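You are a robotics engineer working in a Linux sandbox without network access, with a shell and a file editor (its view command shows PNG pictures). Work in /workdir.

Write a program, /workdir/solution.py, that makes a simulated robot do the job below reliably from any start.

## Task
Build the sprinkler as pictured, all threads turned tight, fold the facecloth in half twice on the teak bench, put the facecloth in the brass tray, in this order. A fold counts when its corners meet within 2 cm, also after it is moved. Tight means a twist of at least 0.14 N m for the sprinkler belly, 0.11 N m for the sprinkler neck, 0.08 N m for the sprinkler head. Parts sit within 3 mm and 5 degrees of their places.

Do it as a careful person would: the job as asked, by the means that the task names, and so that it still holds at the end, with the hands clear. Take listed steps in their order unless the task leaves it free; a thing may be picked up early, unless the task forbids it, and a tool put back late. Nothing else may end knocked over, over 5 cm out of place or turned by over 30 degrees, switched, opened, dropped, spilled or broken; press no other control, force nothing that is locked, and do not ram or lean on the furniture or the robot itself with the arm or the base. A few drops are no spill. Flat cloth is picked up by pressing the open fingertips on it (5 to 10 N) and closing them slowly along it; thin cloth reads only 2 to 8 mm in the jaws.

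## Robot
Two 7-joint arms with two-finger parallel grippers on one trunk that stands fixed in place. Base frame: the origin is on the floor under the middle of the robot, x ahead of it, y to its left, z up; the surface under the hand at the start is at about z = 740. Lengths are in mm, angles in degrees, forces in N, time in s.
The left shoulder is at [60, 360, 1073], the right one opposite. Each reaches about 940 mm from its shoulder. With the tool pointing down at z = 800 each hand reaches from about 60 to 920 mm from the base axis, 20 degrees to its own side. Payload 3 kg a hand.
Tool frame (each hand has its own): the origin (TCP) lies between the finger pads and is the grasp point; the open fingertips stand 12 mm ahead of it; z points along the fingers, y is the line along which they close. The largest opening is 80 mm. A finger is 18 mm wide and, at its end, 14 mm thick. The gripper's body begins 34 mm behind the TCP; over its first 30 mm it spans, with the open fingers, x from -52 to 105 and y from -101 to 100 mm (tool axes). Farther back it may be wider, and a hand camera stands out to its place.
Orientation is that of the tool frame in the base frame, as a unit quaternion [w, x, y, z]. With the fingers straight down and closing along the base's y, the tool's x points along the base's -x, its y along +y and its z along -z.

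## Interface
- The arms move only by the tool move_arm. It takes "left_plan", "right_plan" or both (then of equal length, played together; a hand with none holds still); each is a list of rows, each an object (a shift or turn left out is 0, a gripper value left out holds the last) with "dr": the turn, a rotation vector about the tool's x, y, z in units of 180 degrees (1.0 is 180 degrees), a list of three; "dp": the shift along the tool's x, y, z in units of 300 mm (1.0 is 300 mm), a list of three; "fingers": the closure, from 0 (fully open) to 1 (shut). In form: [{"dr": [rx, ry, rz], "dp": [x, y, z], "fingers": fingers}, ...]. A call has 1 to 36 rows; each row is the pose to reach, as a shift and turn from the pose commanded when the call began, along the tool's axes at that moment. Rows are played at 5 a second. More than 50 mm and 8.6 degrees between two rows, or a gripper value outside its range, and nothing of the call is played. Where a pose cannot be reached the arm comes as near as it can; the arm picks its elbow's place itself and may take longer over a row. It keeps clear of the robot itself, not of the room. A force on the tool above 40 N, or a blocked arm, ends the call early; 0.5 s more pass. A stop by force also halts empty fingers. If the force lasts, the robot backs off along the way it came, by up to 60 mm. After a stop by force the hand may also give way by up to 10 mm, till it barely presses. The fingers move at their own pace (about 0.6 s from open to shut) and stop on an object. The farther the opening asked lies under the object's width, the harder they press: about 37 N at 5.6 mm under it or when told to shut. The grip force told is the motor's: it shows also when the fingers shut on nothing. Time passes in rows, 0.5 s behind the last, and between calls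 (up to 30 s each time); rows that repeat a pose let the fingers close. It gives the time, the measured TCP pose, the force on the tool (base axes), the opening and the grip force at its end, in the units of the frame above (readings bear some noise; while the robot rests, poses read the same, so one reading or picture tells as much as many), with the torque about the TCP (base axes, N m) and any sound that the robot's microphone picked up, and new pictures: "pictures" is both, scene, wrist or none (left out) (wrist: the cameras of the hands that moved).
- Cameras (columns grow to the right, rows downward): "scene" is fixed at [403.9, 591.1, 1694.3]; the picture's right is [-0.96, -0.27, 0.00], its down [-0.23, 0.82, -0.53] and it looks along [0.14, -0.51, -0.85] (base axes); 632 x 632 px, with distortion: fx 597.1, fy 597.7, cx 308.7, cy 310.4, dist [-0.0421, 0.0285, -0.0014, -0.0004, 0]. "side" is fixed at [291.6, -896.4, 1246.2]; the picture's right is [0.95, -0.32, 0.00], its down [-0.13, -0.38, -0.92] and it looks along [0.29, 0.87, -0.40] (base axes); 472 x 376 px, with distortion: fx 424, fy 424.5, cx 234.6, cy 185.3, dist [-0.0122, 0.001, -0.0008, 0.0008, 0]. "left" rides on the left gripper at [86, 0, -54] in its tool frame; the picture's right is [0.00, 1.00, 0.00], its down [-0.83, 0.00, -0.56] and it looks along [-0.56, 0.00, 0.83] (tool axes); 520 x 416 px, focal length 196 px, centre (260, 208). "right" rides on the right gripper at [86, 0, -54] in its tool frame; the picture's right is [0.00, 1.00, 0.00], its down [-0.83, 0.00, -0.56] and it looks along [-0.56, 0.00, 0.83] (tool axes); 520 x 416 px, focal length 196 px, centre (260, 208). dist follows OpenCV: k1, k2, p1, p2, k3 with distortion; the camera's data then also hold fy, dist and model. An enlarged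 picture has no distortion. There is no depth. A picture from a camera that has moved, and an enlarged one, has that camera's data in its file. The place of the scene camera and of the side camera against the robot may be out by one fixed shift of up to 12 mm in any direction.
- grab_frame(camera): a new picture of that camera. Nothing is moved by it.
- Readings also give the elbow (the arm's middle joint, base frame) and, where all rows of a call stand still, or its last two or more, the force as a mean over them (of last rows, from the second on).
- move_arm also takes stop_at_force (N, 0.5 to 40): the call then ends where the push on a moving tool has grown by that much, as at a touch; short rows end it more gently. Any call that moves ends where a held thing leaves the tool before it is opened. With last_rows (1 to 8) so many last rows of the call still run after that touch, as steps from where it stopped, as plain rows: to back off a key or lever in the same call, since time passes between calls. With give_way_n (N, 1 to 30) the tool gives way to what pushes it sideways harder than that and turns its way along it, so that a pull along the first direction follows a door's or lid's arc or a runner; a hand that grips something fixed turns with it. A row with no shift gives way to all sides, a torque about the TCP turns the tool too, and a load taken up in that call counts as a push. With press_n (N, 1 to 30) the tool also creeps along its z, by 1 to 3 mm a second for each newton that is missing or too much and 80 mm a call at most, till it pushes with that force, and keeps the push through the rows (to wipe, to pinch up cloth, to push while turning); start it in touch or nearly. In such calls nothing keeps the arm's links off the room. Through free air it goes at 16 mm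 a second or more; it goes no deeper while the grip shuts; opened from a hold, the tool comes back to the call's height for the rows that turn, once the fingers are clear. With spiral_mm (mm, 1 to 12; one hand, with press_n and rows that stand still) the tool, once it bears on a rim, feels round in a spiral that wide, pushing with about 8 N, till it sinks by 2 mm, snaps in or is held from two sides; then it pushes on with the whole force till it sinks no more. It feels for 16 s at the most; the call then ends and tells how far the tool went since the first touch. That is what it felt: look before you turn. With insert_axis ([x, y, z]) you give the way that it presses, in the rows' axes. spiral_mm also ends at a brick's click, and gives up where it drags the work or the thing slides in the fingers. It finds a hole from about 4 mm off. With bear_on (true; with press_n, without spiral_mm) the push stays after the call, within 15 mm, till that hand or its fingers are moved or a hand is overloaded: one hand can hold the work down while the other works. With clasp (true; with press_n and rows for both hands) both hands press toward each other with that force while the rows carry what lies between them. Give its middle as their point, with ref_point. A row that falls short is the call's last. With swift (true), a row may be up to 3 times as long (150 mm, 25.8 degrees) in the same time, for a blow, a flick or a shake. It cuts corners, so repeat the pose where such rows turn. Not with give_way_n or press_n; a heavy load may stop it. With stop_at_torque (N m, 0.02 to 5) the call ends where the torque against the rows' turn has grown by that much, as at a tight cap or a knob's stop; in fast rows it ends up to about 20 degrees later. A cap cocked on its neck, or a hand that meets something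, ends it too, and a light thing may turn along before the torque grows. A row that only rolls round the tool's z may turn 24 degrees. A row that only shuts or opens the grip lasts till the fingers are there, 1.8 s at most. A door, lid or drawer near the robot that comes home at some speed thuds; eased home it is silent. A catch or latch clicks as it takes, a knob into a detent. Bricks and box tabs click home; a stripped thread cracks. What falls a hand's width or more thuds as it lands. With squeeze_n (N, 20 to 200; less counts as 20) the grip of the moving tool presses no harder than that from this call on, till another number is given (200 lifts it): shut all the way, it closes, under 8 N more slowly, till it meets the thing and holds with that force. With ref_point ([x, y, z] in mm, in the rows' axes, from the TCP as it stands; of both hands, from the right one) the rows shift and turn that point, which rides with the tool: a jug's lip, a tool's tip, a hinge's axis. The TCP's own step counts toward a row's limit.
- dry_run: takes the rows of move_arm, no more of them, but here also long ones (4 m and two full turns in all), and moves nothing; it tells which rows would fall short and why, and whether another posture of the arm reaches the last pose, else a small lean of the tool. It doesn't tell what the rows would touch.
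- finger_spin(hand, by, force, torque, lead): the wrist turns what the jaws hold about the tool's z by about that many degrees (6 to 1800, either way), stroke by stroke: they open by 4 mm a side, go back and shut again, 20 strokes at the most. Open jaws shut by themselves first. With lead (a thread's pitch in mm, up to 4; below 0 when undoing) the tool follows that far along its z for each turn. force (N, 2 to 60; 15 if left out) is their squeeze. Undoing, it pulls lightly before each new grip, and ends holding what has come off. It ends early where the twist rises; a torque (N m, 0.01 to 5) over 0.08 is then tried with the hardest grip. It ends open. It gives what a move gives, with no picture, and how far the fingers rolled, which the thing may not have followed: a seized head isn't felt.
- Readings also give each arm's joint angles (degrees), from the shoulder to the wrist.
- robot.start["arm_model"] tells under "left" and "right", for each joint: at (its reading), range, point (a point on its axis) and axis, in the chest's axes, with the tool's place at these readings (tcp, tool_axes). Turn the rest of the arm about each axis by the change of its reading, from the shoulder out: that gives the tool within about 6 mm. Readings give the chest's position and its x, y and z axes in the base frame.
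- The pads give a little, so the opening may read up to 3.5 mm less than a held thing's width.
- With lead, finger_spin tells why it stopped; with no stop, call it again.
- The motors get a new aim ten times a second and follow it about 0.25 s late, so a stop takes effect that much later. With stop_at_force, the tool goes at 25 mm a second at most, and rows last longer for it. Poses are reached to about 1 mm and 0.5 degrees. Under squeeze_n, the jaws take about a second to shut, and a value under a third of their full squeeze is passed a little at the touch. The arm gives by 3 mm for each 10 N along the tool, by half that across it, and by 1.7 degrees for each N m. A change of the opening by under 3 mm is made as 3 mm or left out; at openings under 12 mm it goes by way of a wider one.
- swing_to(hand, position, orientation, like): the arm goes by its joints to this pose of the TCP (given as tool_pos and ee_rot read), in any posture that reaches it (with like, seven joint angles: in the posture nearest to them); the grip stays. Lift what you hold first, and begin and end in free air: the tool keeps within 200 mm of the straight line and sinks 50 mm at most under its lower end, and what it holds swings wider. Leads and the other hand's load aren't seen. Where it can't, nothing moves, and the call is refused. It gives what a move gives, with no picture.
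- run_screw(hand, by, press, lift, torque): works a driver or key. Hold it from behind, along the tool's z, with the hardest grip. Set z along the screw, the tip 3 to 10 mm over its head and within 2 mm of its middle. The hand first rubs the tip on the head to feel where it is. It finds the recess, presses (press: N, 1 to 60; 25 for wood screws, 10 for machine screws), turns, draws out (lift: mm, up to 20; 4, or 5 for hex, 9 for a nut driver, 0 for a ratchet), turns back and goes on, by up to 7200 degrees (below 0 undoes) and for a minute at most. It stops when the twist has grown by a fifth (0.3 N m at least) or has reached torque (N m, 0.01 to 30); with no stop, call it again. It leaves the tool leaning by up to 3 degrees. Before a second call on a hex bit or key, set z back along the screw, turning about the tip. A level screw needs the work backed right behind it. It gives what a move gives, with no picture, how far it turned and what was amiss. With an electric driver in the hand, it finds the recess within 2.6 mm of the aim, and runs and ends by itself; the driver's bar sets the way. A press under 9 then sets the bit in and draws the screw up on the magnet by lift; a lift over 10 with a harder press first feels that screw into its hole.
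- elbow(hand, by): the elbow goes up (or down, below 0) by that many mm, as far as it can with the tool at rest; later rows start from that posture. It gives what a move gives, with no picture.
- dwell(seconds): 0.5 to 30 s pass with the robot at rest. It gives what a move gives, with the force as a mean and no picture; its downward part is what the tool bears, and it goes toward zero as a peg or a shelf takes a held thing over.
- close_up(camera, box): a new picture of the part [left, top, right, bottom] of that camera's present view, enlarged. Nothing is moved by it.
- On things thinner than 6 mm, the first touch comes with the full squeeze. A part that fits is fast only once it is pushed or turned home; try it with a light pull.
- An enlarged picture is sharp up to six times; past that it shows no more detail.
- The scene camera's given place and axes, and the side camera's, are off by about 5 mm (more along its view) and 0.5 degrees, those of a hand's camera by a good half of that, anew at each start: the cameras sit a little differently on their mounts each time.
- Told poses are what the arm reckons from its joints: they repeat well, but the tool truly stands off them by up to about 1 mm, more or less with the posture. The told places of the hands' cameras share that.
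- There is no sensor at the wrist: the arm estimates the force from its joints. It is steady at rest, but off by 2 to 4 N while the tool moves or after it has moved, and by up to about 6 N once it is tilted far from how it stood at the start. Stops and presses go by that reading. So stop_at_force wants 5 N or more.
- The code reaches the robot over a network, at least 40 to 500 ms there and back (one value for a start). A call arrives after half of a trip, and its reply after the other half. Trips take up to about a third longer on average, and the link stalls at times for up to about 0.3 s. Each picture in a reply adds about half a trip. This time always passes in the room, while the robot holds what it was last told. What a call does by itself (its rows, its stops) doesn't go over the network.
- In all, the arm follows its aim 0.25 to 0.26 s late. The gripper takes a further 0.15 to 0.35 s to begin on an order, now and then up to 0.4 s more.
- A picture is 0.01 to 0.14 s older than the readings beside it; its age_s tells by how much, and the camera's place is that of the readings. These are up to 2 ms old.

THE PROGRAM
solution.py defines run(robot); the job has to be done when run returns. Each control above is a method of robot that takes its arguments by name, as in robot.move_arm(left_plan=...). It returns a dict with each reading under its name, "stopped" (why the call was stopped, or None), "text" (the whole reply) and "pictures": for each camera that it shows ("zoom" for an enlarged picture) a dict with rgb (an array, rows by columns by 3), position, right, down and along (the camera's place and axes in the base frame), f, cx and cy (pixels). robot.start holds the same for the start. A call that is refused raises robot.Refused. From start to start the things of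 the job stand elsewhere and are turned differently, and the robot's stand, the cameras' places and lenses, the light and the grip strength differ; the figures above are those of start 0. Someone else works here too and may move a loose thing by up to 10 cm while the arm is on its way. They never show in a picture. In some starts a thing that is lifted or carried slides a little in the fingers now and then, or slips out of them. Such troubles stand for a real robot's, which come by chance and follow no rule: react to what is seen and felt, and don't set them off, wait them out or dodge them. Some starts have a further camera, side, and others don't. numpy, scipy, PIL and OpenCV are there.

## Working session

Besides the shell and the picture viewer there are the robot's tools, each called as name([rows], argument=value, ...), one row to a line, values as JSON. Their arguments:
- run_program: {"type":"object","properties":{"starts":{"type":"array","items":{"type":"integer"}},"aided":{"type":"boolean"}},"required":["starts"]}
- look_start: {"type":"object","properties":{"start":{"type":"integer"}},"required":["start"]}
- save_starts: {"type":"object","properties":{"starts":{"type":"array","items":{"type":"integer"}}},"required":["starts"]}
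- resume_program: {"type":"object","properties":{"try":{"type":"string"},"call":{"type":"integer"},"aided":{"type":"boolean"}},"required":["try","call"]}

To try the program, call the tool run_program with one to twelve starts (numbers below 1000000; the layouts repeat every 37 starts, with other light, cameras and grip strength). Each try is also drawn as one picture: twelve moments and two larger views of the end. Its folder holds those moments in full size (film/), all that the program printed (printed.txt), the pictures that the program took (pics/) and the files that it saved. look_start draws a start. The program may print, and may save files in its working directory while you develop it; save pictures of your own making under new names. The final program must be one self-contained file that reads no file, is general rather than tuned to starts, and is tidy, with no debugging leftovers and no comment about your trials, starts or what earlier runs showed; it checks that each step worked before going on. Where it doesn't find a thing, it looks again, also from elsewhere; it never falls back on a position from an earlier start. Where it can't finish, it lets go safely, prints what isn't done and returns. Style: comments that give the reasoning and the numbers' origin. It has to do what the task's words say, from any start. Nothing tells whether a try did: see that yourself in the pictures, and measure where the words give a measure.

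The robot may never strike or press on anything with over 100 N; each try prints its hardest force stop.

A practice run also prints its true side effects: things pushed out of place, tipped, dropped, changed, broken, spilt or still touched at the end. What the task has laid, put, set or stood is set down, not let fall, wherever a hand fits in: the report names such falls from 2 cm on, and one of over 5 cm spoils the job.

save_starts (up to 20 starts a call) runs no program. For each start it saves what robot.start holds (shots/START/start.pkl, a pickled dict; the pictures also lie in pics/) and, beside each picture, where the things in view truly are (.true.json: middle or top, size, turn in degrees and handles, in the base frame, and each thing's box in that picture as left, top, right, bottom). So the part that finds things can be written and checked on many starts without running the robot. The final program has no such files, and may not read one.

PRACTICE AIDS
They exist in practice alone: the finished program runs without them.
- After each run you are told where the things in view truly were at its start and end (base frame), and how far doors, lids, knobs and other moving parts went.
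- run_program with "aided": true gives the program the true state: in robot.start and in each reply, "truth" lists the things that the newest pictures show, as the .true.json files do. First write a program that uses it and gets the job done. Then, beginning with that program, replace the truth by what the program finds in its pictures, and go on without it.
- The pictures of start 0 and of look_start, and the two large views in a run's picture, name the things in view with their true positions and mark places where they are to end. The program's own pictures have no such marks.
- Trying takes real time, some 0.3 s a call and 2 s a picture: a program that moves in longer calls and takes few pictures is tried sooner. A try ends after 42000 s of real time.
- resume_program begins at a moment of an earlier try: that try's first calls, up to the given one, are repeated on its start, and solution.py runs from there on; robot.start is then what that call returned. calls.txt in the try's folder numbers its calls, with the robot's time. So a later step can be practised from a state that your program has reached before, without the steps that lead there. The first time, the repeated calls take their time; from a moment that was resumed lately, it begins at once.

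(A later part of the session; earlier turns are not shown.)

run_program(starts=[10,18,29,0,3,20,22,24,25,27,28,31], aided=true)

```text
start 10: the program ran to its end; ended at 1596 s after 778 calls; force stops 4, the hardest at 54 N; side effects: none; picture: runs/056_start10/film.png
truly, at the start (base frame, mm): sprinkler foot middle [508.0, 195.0, 769.0], turned -90.0 degrees; sieve thimble middle [374.0, 358.0, 762.0], turned 14.0 degrees; petal collar middle [423.0, 178.0, 755.0], turned 12.0 degrees; sprinkler belly middle [605.0, 258.0, 776.0], turned 52.0 degrees; sprinkler neck middle [510.0, 294.0, 761.0], turned -36.0 degrees; sprinkler head middle [374.0, 280.0, 763.0], turned -147.0 degrees; facecloth middle [660.0, -343.0, 761.0], its own corners [[595.0, -261.0, 769.0], [679.0, -233.0, 743.0], [692.0, -277.0, 746.0], [563.0, -405.0, 745.0]], 27% lying open; teak bench top [683.0, 128.0, 740.0], turned -90.0 degrees; towel tray top [525.0, -38.0, 744.0], turned -89.0 degrees; sprinkler board middle [488.0, 257.0, 745.0], turned -90.0 degrees; brass tray middle [525.0, -38.0, 749.0], turned -89.0 degrees; sprinkler leaflet middle [797.0, 40.0, 873.0], turned -95.0 degrees
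truly, at the end (base frame, mm): sprinkler foot middle [515.0, 192.0, 769.0], turned 41.0 degrees; sieve thimble middle [515.0, 193.0, 850.0], turned -137.0 degrees; petal collar middle [515.0, 192.0, 910.0], turned 80.0 degrees; sprinkler belly middle [515.0, 192.0, 816.0], turned 109.0 degrees; sprinkler neck middle [515.0, 192.0, 896.0], turned -171.0 degrees; sprinkler head middle [515.0, 192.0, 955.0], turned -11.0 degrees; facecloth middle [517.0, -37.0, 756.0], its own corners [[411.0, 16.0, 757.0], [426.0, 20.0, 769.0], [416.0, 17.0, 747.0], [415.0, 17.0, 753.0]], 27% lying open; teak bench top [683.0, 128.0, 740.0], turned -90.0 degrees; towel tray top [525.0, -38.0, 744.0], turned -89.0 degrees; brass tray middle [525.0, -38.0, 749.0], turned -89.0 degrees; sprinkler board middle [488.0, 257.0, 745.0], turned -90.0 degrees; sprinkler leaflet middle [797.0, 40.0, 873.0], turned -95.0 degrees
Sprinkler: the thimble is not properly in the hand.
Sprinkler: stopped in row 3 (left hand): the held thing left the tool; the commanded pose is now the measured one.
Done.

start 18: the program ran to its end; ended at 469 s after 265 calls; force stops 0; side effects: none; picture: runs/056_start18/film.png
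truly, at the start (base frame, mm): sprinkler foot middle [482.0, 190.0, 769.0], turned 123.0 degrees; sieve thimble middle [424.0, 267.0, 762.0], turned 114.0 degrees; sprinkler belly middle [524.0, 314.0, 776.0], turned 144.0 degrees; sprinkler neck middle [598.0, 228.0, 761.0], turned -4.0 degrees; sprinkler head middle [387.0, 161.0, 763.0], turned -87.0 degrees; facecloth middle [585.0, -332.0, 761.0], its own corners [[581.0, -220.0, 763.0], [666.0, -256.0, 743.0], [646.0, -297.0, 749.0], [469.0, -328.0, 746.0]], 27% lying open; teak bench top [683.0, 128.0, 740.0], turned -90.0 degrees; towel tray top [477.0, -13.0, 744.0], turned -87.0 degrees; sprinkler board middle [488.0, 257.0, 745.0], turned -90.0 degrees; sprinkler leaflet middle [790.0, 68.0, 873.0], turned -89.0 degrees; brass tray middle [477.0, -13.0, 749.0], turned -87.0 degrees
truly, at the end (base frame, mm): sprinkler foot middle [482.0, 190.0, 769.0], turned 123.0 degrees; sieve thimble middle [424.0, 267.0, 762.0], turned 114.0 degrees; petal collar middle [335.0, 375.0, 750.0], turned -35.0 degrees; sprinkler belly middle [691.0, 441.0, 776.0], turned 124.0 degrees; sprinkler neck middle [598.0, 228.0, 761.0], turned -4.0 degrees; sprinkler head middle [479.0, 508.0, 753.0], turned -16.0 degrees; facecloth middle [585.0, -332.0, 761.0], its own corners [[581.0, -220.0, 763.0], [666.0, -256.0, 743.0], [646.0, -297.0, 749.0], [469.0, -328.0, 746.0]], 27% lying open; teak bench top [683.0, 128.0, 740.0], turned -90.0 degrees; towel tray top [477.0, -13.0, 744.0], turned -87.0 degrees; sprinkler board middle [488.0, 257.0, 745.0], turned -90.0 degrees
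Sprinkler: the belly is not properly in the hand.
Sprinkler: the belly was not seen.
Sprinkler: the belly was not seen.
Sprinkler: the belly was not seen.
Sprinkler: the belly was not seen.
Sprinkler: the belly was not seen.
Sprinkler: the belly was not seen.
Sprinkler: the belly was not seen.
Not done: the sprinkler (it lacks: belly, thimble, neck, collar, head), folding the facecloth, putting it in the tray.

start 29: the program ran to its end; ended at 2082 s after 939 calls; force stops 1, the hardest at 43 N; side effects: none; picture: runs/056_start29/film.png
truly, at the start (base frame, mm): sprinkler foot middle [615.0, 246.0, 769.0], turned 38.0 degrees; sieve thimble middle [452.0, 275.0, 762.0], turned -115.0 degrees; petal collar middle [384.0, 389.0, 752.0], turned 23.0 degrees; sprinkler belly middle [638.0, 362.0, 786.0], turned -90.0 degrees; sprinkler neck middle [510.0, 333.0, 761.0], turned 14.0 degrees; sprinkler head middle [412.0, 252.0, 763.0], turned 6.0 degrees; facecloth middle [630.0, -308.0, 760.0], its own corners [[604.0, -206.0, 763.0], [688.0, -211.0, 743.0], [676.0, -259.0, 755.0], [517.0, -330.0, 748.0]], 27% lying open; teak bench top [733.0, 178.0, 740.0], turned -90.0 degrees; towel tray top [564.0, 40.0, 744.0], turned -80.0 degrees; sprinkler board middle [538.0, 307.0, 745.0], turned -90.0 degrees; brass tray middle [564.0, 40.0, 749.0], turned -80.0 degrees; sprinkler leaflet middle [868.0, 156.0, 873.0], turned -87.0 degrees
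truly, at the end (base frame, mm): sprinkler foot middle [616.0, 242.0, 769.0], turned -130.0 degrees; sieve thimble middle [616.0, 242.0, 850.0], turned -163.0 degrees; petal collar middle [616.0, 242.0, 910.0], turned -147.0 degrees; sprinkler belly middle [616.0, 242.0, 816.0], turned 96.0 degrees; sprinkler neck middle [616.0, 242.0, 896.0], turned 146.0 degrees; sprinkler head middle [616.0, 242.0, 955.0], turned 178.0 degrees; facecloth middle [649.0, -348.0, 754.0], its own corners [[479.0, -244.0, 743.0], [480.0, -294.0, 743.0], [717.0, -482.0, 743.0], [747.0, -438.0, 743.0]], 40% lying open; teak bench top [733.0, 178.0, 740.0], turned -90.0 degrees; towel tray top [564.0, 40.0, 744.0], turned -80.0 degrees; sprinkler board middle [538.0, 307.0, 745.0], turned -90.0 degrees; yellow t-shirt middle [750.0, -828.0, 766.0], its own corners (two of the hem, then the upper outer ends) [[768.0, -836.0, 741.0], [734.0, -778.0, 741.0], [712.0, -742.0, 745.0], [816.0, -901.0, 741.0]], the middle of its top edge [749.0, -714.0, 741.0], 24% lying open; sprinkler leaflet middle [868.0, 156.0, 873.0], turned -87.0 degrees
Sprinkler: stopped in row 2 (left hand): the held thing left the tool; the commanded pose is now the measured one.
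Sprinkler: stopped in row 11 (left hand): the held thing left the tool; the commanded pose is now the measured one.
Sprinkler: stopped in row 9 (left hand): the held thing left the tool; the commanded pose is now the measured one.
Facecloth: its halves fell the wrong way round
Facecloth: the scoop missed a layer
Facecloth: it did not hang by a corner
Done.

start 0: the program ran to its end; ended at 1732 s after 785 calls; force stops 0; side effects: none; picture: runs/056_start0/film.png
truly, at the start (base frame, mm): sprinkler foot middle [561.0, 246.0, 769.0], turned -93.0 degrees; sieve thimble middle [386.0, 296.0, 752.0], turned -10.0 degrees; petal collar middle [432.0, 211.0, 755.0], turned 95.0 degrees; sprinkler belly middle [661.0, 228.0, 776.0], turned -63.0 degrees; sprinkler neck middle [553.0, 377.0, 804.0], turned -93.0 degrees; sprinkler head middle [491.0, 414.0, 763.0], turned 14.0 degrees; facecloth middle [634.0, -340.0, 760.0], its own corners [[616.0, -240.0, 772.0], [704.0, -246.0, 743.0], [710.0, -295.0, 743.0], [515.0, -354.0, 746.0]], 29% lying open; teak bench top [733.0, 178.0, 740.0], turned -90.0 degrees; towel tray top [544.0, -3.0, 744.0], turned -78.0 degrees; sprinkler board middle [544.0, 309.0, 745.0], turned -93.0 degrees; brass tray middle [544.0, -3.0, 749.0], turned -78.0 degrees; sprinkler leaflet middle [873.0, 217.0, 873.0], turned -99.0 degrees
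truly, at the end (base frame, mm): sprinkler foot middle [561.0, 248.0, 769.0], turned 62.0 degrees; sieve thimble middle [562.0, 248.0, 850.0], turned -64.0 degrees; petal collar middle [562.0, 248.0, 910.0], turned -108.0 degrees; sprinkler belly middle [561.0, 248.0, 816.0], turned 117.0 degrees; sprinkler neck middle [561.0, 248.0, 896.0], turned -142.0 degrees; sprinkler head middle [561.0, 248.0, 955.0], turned 176.0 degrees; facecloth middle [540.0, 0.0, 758.0], its own corners [[435.0, 19.0, 747.0], [427.0, 17.0, 751.0], [427.0, 25.0, 756.0], [432.0, 29.0, 763.0]], 26% lying open; teak bench top [733.0, 178.0, 740.0], turned -90.0 degrees; towel tray top [544.0, -3.0, 744.0], turned -78.0 degrees; brass tray middle [544.0, -3.0, 749.0], turned -78.0 degrees; sprinkler board middle [544.0, 309.0, 745.0], turned -93.0 degrees; sprinkler leaflet middle [873.0, 217.0, 873.0], turned -99.0 degrees
Facecloth: it did not hang by a corner
Facecloth: its halves fell the wrong way round
Done.

start 3: the program ran to its end; ended at 1418 s after 714 calls; force stops 0; side effects: none; picture: runs/056_start3/film.png
truly, at the start (base frame, mm): sprinkler foot middle [574.0, 222.0, 769.0], turned 83.0 degrees; sieve thimble middle [436.0, 353.0, 762.0], turned -24.0 degrees; petal collar middle [395.0, 175.0, 751.0], turned -55.0 degrees; sprinkler belly middle [660.0, 301.0, 776.0], turned -102.0 degrees; sprinkler neck middle [514.0, 320.0, 761.0], turned -154.0 degrees; sprinkler head middle [405.0, 266.0, 763.0], turned -143.0 degrees; facecloth middle [720.0, -393.0, 761.0], its own corners [[650.0, -307.0, 765.0], [737.0, -280.0, 743.0], [749.0, -327.0, 748.0], [624.0, -464.0, 745.0]], 27% lying open; teak bench top [733.0, 128.0, 740.0], turned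 -90.0 degrees; towel tray top [544.0, -35.0, 744.0], turned -72.0 degrees; sprinkler board middle [550.0, 270.0, 745.0], turned -89.0 degrees; brass tray middle [544.0, -35.0, 749.0], turned -72.0 degrees; sprinkler leaflet middle [862.0, 198.0, 873.0], turned -86.0 degrees
truly, at the end (base frame, mm): sprinkler foot middle [572.0, 220.0, 769.0], turned 138.0 degrees; sieve thimble middle [572.0, 220.0, 850.0], turned 91.0 degrees; petal collar middle [571.0, 219.0, 910.0], turned 4.0 degrees; sprinkler belly middle [572.0, 220.0, 816.0], turned 15.0 degrees; sprinkler neck middle [572.0, 220.0, 896.0], turned 107.0 degrees; sprinkler head middle [572.0, 220.0, 955.0], turned 158.0 degrees; facecloth middle [602.0, -497.0, 755.0], its own corners [[440.0, -391.0, 743.0], [540.0, -348.0, 744.0], [728.0, -525.0, 743.0], [701.0, -609.0, 743.0]], 41% lying open; teak bench top [733.0, 128.0, 740.0], turned -90.0 degrees; towel tray top [544.0, -35.0, 744.0], turned -72.0 degrees; sprinkler board middle [550.0, 270.0, 745.0], turned -89.0 degrees; sprinkler leaflet middle [862.0, 198.0, 873.0], turned -86.0 degrees
Facecloth: swing_to was refused (it found no way there; nothing moved)
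Facecloth: it did not hang by a corner
Facecloth: stopped in row 3 (right hand): the held thing left the tool; the commanded pose is now the measured one
Done.

start 20: the program ran to its end; ended at 2011 s after 1011 calls; force stops 0; side effects: none; picture: runs/056_start20/film.png
truly, at the start (base frame, mm): sprinkler foot middle [527.0, 263.0, 769.0], turned -62.0 degrees; sieve thimble middle [371.0, 403.0, 762.0], turned 82.0 degrees; petal collar middle [334.0, 346.0, 755.0], turned -121.0 degrees; sprinkler belly middle [571.0, 362.0, 786.0], turned -90.0 degrees; sprinkler neck middle [453.0, 315.0, 761.0], turned -87.0 degrees; sprinkler head middle [334.0, 250.0, 763.0], turned 69.0 degrees; facecloth middle [662.0, -319.0, 761.0], its own corners [[640.0, -210.0, 769.0], [729.0, -224.0, 743.0], [719.0, -263.0, 749.0], [544.0, -341.0, 747.0]], 28% lying open; teak bench top [683.0, 178.0, 740.0], turned -90.0 degrees; towel tray top [489.0, 12.0, 744.0], turned -70.0 degrees; sprinkler board middle [471.0, 308.0, 745.0], turned -90.0 degrees; sprinkler leaflet middle [830.0, 147.0, 873.0], turned -83.0 degrees; brass tray middle [489.0, 12.0, 749.0], turned -70.0 degrees
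truly, at the end (base frame, mm): sprinkler foot middle [531.0, 264.0, 769.0], turned -167.0 degrees; sieve thimble middle [531.0, 264.0, 850.0], turned 57.0 degrees; petal collar middle [530.0, 264.0, 910.0], turned -76.0 degrees; sprinkler belly middle [531.0, 264.0, 816.0], turned 159.0 degrees; sprinkler neck middle [531.0, 264.0, 896.0], turned -14.0 degrees; sprinkler head middle [531.0, 264.0, 955.0], turned 19.0 degrees; facecloth middle [482.0, 12.0, 756.0], its own corners [[370.0, 32.0, 755.0], [376.0, 27.0, 774.0], [375.0, 35.0, 747.0], [370.0, 26.0, 747.0]], 26% lying open; teak bench top [683.0, 178.0, 740.0], turned -90.0 degrees; towel tray top [489.0, 12.0, 744.0], turned -70.0 degrees; brass tray middle [489.0, 12.0, 749.0], turned -70.0 degrees; sprinkler board middle [471.0, 308.0, 745.0], turned -90.0 degrees; sprinkler leaflet middle [830.0, 147.0, 873.0], turned -83.0 degrees
Sprinkler: stopped in row 1 (left hand): the held thing left the tool; the commanded pose is now the measured one.
Sprinkler: stopped in row 3 (left hand): the held thing left the tool; the commanded pose is now the measured one.
Sprinkler: stopped in row 3 (left hand): the held thing left the tool; the commanded pose is now the measured one.
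Facecloth: it hung in a tangle
Facecloth: its halves fell the wrong way round
Done.

start 22: the program ran to its end; ended at 1532 s after 798 calls; force stops 0; side effects: none; picture: runs/056_start22/film.png
truly, at the start (base frame, mm): sprinkler foot middle [613.0, 191.0, 769.0], turned 102.0 degrees; sieve thimble middle [476.0, 377.0, 752.0], turned -174.0 degrees; petal collar middle [451.0, 311.0, 755.0], turned -26.0 degrees; sprinkler belly middle [634.0, 291.0, 776.0], turned 128.0 degrees; sprinkler neck middle [552.0, 290.0, 761.0], turned 44.0 degrees; sprinkler head middle [483.0, 157.0, 763.0], turned 32.0 degrees; facecloth middle [652.0, -429.0, 761.0], its own corners [[619.0, -316.0, 768.0], [718.0, -334.0, 743.0], [704.0, -375.0, 751.0], [538.0, -450.0, 749.0]], 26% lying open; teak bench top [783.0, 128.0, 740.0], turned -90.0 degrees; towel tray top [586.0, -40.0, 744.0], turned -98.0 degrees; sprinkler board middle [574.0, 258.0, 745.0], turned -88.0 degrees; brass tray middle [586.0, -40.0, 749.0], turned -98.0 degrees; sprinkler leaflet middle [941.0, 172.0, 873.0], turned -77.0 degrees
truly, at the end (base frame, mm): sprinkler foot middle [615.0, 189.0, 769.0], turned -65.0 degrees; sieve thimble middle [615.0, 189.0, 850.0], turned 124.0 degrees; petal collar middle [614.0, 189.0, 910.0], turned 111.0 degrees; sprinkler belly middle [615.0, 189.0, 816.0], turned 121.0 degrees; sprinkler neck middle [615.0, 189.0, 896.0], turned -88.0 degrees; sprinkler head middle [615.0, 189.0, 955.0], turned 166.0 degrees; facecloth middle [741.0, -384.0, 756.0], its own corners [[645.0, -350.0, 743.0], [580.0, -300.0, 743.0], [756.0, -448.0, 743.0], [779.0, -456.0, 743.0]], 39% lying open; teak bench top [783.0, 128.0, 740.0], turned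 -90.0 degrees; towel tray top [586.0, -40.0, 744.0], turned -98.0 degrees; sprinkler board middle [574.0, 258.0, 745.0], turned -89.0 degrees; yellow t-shirt middle [801.0, -878.0, 766.0], its own corners (two of the hem, then the upper outer ends) [[818.0, -886.0, 741.0], [784.0, -828.0, 741.0], [762.0, -791.0, 745.0], [867.0, -951.0, 741.0]], the middle of its top edge [800.0, -763.0, 741.0], 24% lying open
Facecloth: its halves fell the wrong way round
Facecloth: a pose was out of reach
Facecloth: it did not hang by a corner
Done.

start 24: the program ran to its end; ended at 516 s after 334 calls; force stops 0; side effects: none; picture: runs/056_start24/film.png
truly, at the start (base frame, mm): sprinkler foot middle [603.0, 161.0, 769.0], turned -86.0 degrees; sieve thimble middle [473.0, 315.0, 762.0], turned 81.0 degrees; petal collar middle [520.0, 194.0, 755.0], turned -91.0 degrees; sprinkler belly middle [699.0, 233.0, 776.0], turned 47.0 degrees; sprinkler neck middle [575.0, 251.0, 761.0], turned 111.0 degrees; sprinkler head middle [452.0, 208.0, 763.0], turned 163.0 degrees; facecloth middle [718.0, -418.0, 760.0], its own corners [[652.0, -339.0, 772.0], [733.0, -302.0, 743.0], [764.0, -351.0, 743.0], [622.0, -501.0, 749.0]], 29% lying open; teak bench top [783.0, 78.0, 740.0], turned -90.0 degrees; towel tray top [585.0, -97.0, 744.0], turned -110.0 degrees; sprinkler board middle [579.0, 222.0, 745.0], turned -86.0 degrees; sprinkler leaflet middle [929.0, 87.0, 873.0], turned -89.0 degrees; brass tray middle [585.0, -97.0, 749.0], turned -110.0 degrees
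truly, at the end (base frame, mm): sprinkler foot middle [606.0, 160.0, 769.0], turned 155.0 degrees; sieve thimble middle [473.0, 315.0, 762.0], turned 81.0 degrees; petal collar middle [580.0, 471.0, 745.0], turned -119.0 degrees; sprinkler belly middle [606.0, 160.0, 816.0], turned 165.0 degrees; sprinkler neck middle [575.0, 251.0, 761.0], turned 111.0 degrees; sprinkler head middle [452.0, 208.0, 763.0], turned 163.0 degrees; facecloth middle [718.0, -418.0, 760.0], its own corners [[652.0, -339.0, 772.0], [733.0, -302.0, 743.0], [764.0, -351.0, 743.0], [622.0, -501.0, 749.0]], 29% lying open; teak bench top [783.0, 78.0, 740.0], turned -90.0 degrees; towel tray top [585.0, -97.0, 744.0], turned -110.0 degrees; sprinkler board middle [579.0, 222.0, 745.0], turned -86.0 degrees
Sprinkler: the foot was not where it had been.
Sprinkler: the tray was not seen.
Sprinkler: the foot was not where it had been.
Sprinkler: the foot was not where it had been.
Sprinkler: the tray was not seen.
Sprinkler: the foot was not where it had been.
Sprinkler: the tray was not seen.
Sprinkler: the tray was not seen.
Not done: the sprinkler (it lacks: belly, thimble, neck, collar, head), folding the facecloth, putting it in the tray.

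start 25: the program ran to its end; ended at 242 s after 143 calls; force stops 0; side effects: none; picture: runs/056_start25/film.png
truly, at the start (base frame, mm): sprinkler foot middle [484.0, 198.0, 769.0], turned -126.0 degrees; sieve thimble middle [329.0, 326.0, 762.0], turned -64.0 degrees; petal collar middle [319.0, 159.0, 755.0], turned 60.0 degrees; sprinkler belly middle [508.0, 325.0, 786.0], turned -86.0 degrees; sprinkler neck middle [432.0, 328.0, 761.0], turned -98.0 degrees; sprinkler head middle [343.0, 236.0, 763.0], turned -142.0 degrees; facecloth middle [603.0, -352.0, 760.0], its own corners [[580.0, -253.0, 772.0], [670.0, -261.0, 743.0], [661.0, -296.0, 749.0], [484.0, -370.0, 751.0]], 28% lying open; teak bench top [633.0, 128.0, 740.0], turned -90.0 degrees; towel tray top [448.0, -40.0, 744.0], turned -74.0 degrees; sprinkler leaflet middle [780.0, 196.0, 873.0], turned -76.0 degrees; sprinkler board middle [412.0, 263.0, 745.0], turned -86.0 degrees; brass tray middle [448.0, -40.0, 749.0], turned -74.0 degrees
truly, at the end (base frame, mm): sprinkler foot middle [486.0, 196.0, 769.0], turned 83.0 degrees; sieve thimble middle [329.0, 326.0, 762.0], turned -64.0 degrees; petal collar middle [319.0, 160.0, 755.0], turned 60.0 degrees; sprinkler belly middle [486.0, 196.0, 816.0], turned 114.0 degrees; sprinkler neck middle [432.0, 328.0, 761.0], turned -98.0 degrees; sprinkler head middle [344.0, 236.0, 763.0], turned -142.0 degrees; facecloth middle [603.0, -352.0, 760.0], its own corners [[580.0, -253.0, 772.0], [670.0, -261.0, 743.0], [661.0, -296.0, 749.0], [484.0, -370.0, 751.0]], 28% lying open; teak bench top [633.0, 128.0, 740.0], turned -90.0 degrees; towel tray top [448.0, -40.0, 744.0], turned -74.0 degrees; sprinkler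 board middle [413.0, 263.0, 745.0], turned -86.0 degrees
Sprinkler: there was no clear way.
Sprinkler: there was no room to set the part down.
Sprinkler: there was no room to set the part down.
Sprinkler: there was no room to set the part down.
Sprinkler: there was no room to set the part down.
Sprinkler: there was no room to set the part down.
Sprinkler: there was no room to set the part down.
Sprinkler: there was no room to set the part down.
Letting go: there was no room to set the part down.
Letting go: there was no room to set the part down.
Letting go: there was no room to set the part down.
Not done: the sprinkler (it lacks: thimble, neck, collar, head), folding the facecloth, putting it in the tray.

start 27: the program ran to its end; ended at 1817 s after 764 calls; force stops 1, the hardest at 49 N; side effects: none; picture: runs/056_start27/film.png
truly, at the start (base frame, mm): sprinkler foot middle [474.0, 288.0, 769.0], turned 44.0 degrees; sieve thimble middle [413.0, 395.0, 762.0], turned -58.0 degrees; petal collar middle [382.0, 302.0, 755.0], turned 128.0 degrees; sprinkler belly middle [586.0, 361.0, 786.0], turned -88.0 degrees; sprinkler neck middle [490.0, 371.0, 804.0], turned -88.0 degrees; sprinkler head middle [347.0, 400.0, 763.0], turned -22.0 degrees; facecloth middle [591.0, -355.0, 761.0], its own corners [[550.0, -270.0, 774.0], [631.0, -246.0, 743.0], [623.0, -301.0, 766.0], [483.0, -403.0, 748.0]], 27% lying open; teak bench top [683.0, 178.0, 740.0], turned -90.0 degrees; towel tray top [448.0, 56.0, 744.0], turned -89.0 degrees; sprinkler board middle [487.0, 303.0, 745.0], turned -88.0 degrees; sprinkler leaflet middle [821.0, 241.0, 873.0], turned -94.0 degrees; brass tray middle [448.0, 56.0, 749.0], turned -89.0 degrees
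truly, at the end (base frame, mm): sprinkler foot middle [481.0, 287.0, 769.0], turned -14.0 degrees; sieve thimble middle [481.0, 287.0, 850.0], turned 68.0 degrees; petal collar middle [481.0, 287.0, 910.0], turned 128.0 degrees; sprinkler belly middle [481.0, 287.0, 816.0], turned -107.0 degrees; sprinkler neck middle [481.0, 287.0, 896.0], turned -169.0 degrees; sprinkler head middle [481.0, 287.0, 955.0], turned 19.0 degrees; facecloth middle [444.0, 54.0, 757.0], its own corners [[351.0, 112.0, 756.0], [351.0, 116.0, 747.0], [358.0, 114.0, 781.0], [342.0, 107.0, 767.0]], 26% lying open; teak bench top [683.0, 178.0, 740.0], turned -90.0 degrees; towel tray top [448.0, 56.0, 744.0], turned -89.0 degrees; brass tray middle [448.0, 56.0, 749.0], turned -89.0 degrees; sprinkler board middle [488.0, 303.0, 745.0], turned -89.0 degrees; sprinkler leaflet middle [821.0, 241.0, 873.0], turned -94.0 degrees
Facecloth: its layers did not match.
Facecloth: stopped in row 3 (right hand): the held thing left the tool; the commanded pose is now the measured one.
Facecloth: its halves fell the wrong way round.
Done.

start 28: the program ran to its end; ended at 1604 s after 770 calls; force stops 0; side effects: none; picture: runs/056_start28/film.png
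truly, at the start (base frame, mm): sprinkler foot middle [608.0, 149.0, 769.0], turned -88.0 degrees; sieve thimble middle [441.0, 326.0, 752.0], turned 93.0 degrees; petal collar middle [500.0, 202.0, 755.0], turned 129.0 degrees; sprinkler belly middle [706.0, 241.0, 776.0], turned -84.0 degrees; sprinkler neck middle [602.0, 255.0, 761.0], turned 78.0 degrees; sprinkler head middle [527.0, 62.0, 753.0], turned 100.0 degrees; facecloth middle [663.0, -466.0, 762.0], its own corners [[642.0, -361.0, 770.0], [731.0, -375.0, 743.0], [721.0, -416.0, 749.0], [546.0, -491.0, 748.0]], 26% lying open; teak bench top [783.0, 78.0, 740.0], turned -90.0 degrees; towel tray top [603.0, -103.0, 744.0], turned -104.0 degrees; sprinkler board middle [586.0, 211.0, 745.0], turned -88.0 degrees; brass tray middle [603.0, -103.0, 749.0], turned -104.0 degrees; sprinkler leaflet middle [904.0, 132.0, 873.0], turned -94.0 degrees
truly, at the end (base frame, mm): sprinkler foot middle [615.0, 148.0, 769.0], turned -174.0 degrees; sieve thimble middle [615.0, 149.0, 850.0], turned 96.0 degrees; petal collar middle [616.0, 149.0, 910.0], turned -172.0 degrees; sprinkler belly middle [615.0, 148.0, 816.0], turned 69.0 degrees; sprinkler neck middle [615.0, 148.0, 896.0], turned -75.0 degrees; sprinkler head middle [615.0, 148.0, 955.0], turned 178.0 degrees; facecloth middle [650.0, -412.0, 750.0], its own corners [[740.0, -577.0, 743.0], [737.0, -506.0, 743.0], [490.0, -231.0, 743.0], [558.0, -406.0, 743.0]], 48% lying open; teak bench top [783.0, 78.0, 740.0], turned -90.0 degrees; towel tray top [603.0, -103.0, 744.0], turned -104.0 degrees; sprinkler board middle [586.0, 211.0, 745.0], turned -88.0 degrees; yellow t-shirt middle [801.0, -928.0, 766.0], its own corners (two of the hem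, then the upper outer ends) [[818.0, -936.0, 741.0], [784.0, -878.0, 741.0], [762.0, -841.0, 745.0], [867.0, -1001.0, 741.0]], the middle of its top edge [800.0, -813.0, 741.0], 24% lying open
Facecloth: it did not hang by a corner
Facecloth: it did not hang by a corner
Facecloth: it did not hang by a corner
Done.

start 31: the program ran to its end; ended at 5802 s after 2499 calls; force stops 15, the hardest at 70 N; side effects: none; picture: runs/056_start31/film.png
truly, at the start (base frame, mm): sprinkler foot middle [493.0, 297.0, 769.0], turned 72.0 degrees; sieve thimble middle [463.0, 401.0, 762.0], turned -18.0 degrees; petal collar middle [380.0, 209.0, 755.0], turned 128.0 degrees; sprinkler belly middle [614.0, 334.0, 776.0], turned -25.0 degrees; sprinkler neck middle [527.0, 372.0, 804.0], turned -89.0 degrees; sprinkler head middle [388.0, 386.0, 763.0], turned -163.0 degrees; facecloth middle [652.0, -316.0, 760.0], its own corners [[578.0, -232.0, 768.0], [665.0, -201.0, 743.0], [690.0, -255.0, 746.0], [556.0, -398.0, 750.0]], 29% lying open; teak bench top [733.0, 178.0, 740.0], turned -90.0 degrees; towel tray top [550.0, 25.0, 744.0], turned -74.0 degrees; sprinkler board middle [523.0, 304.0, 745.0], turned -89.0 degrees; brass tray middle [550.0, 25.0, 749.0], turned -74.0 degrees; sprinkler leaflet middle [848.0, 244.0, 873.0], turned -93.0 degrees
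truly, at the end (base frame, mm): sprinkler foot middle [493.0, 292.0, 769.0], turned -84.0 degrees; sieve thimble middle [493.0, 292.0, 850.0], turned 85.0 degrees; petal collar middle [493.0, 292.0, 910.0], turned -41.0 degrees; sprinkler belly middle [493.0, 292.0, 816.0], turned 170.0 degrees; sprinkler neck middle [493.0, 292.0, 896.0], turned -14.0 degrees; sprinkler head middle [493.0, 292.0, 955.0], turned -87.0 degrees; facecloth middle [463.0, -259.0, 752.0], its own corners [[396.0, -171.0, 747.0], [399.0, -180.0, 743.0], [393.0, -170.0, 763.0], [388.0, -171.0, 751.0]], 26% lying open; teak bench top [733.0, 178.0, 740.0], turned -90.0 degrees; towel tray top [550.0, 25.0, 744.0], turned -74.0 degrees; sprinkler board middle [523.0, 304.0, 745.0], turned -89.0 degrees; brass tray middle [550.0, 25.0, 749.0], turned -74.0 degrees; sprinkler leaflet middle [848.0, 244.0, 873.0], turned -93.0 degrees
Facecloth: the scoop missed the lowest layer.
Facecloth: it hung in a tangle.
Facecloth: its halves fell the wrong way round.
Facecloth: its edge did not come to lie straight.
Facecloth: the scoop missed the lowest layer.
Facecloth: the scoop missed the lowest layer.
Facecloth: the scoop missed a layer.
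Facecloth: its halves fell the wrong way round.
Facecloth: it did not hang by a corner.
Facecloth: it did not hang by a corner.
Facecloth: the scoop missed a layer.
Facecloth: its halves fell the wrong way round.
Facecloth: the scoop missed a layer.
Facecloth: the scoop missed the lowest layer.
Facecloth: its halves fell the wrong way round.
Facecloth: its edge did not come to lie straight.
Facecloth: it did not hang by a corner.
Facecloth: it did not hang by a corner.
Facecloth: no third corner was seen.
Facecloth: the scoop missed a layer.
Facecloth: it did not hang by a corner.
Facecloth: its halves fell the wrong way round.
Facecloth: its halves fell the wrong way round.
Facecloth: the scoop missed a layer.
The sprinkler is built. Not done: folding the facecloth, putting it in the tray.
```

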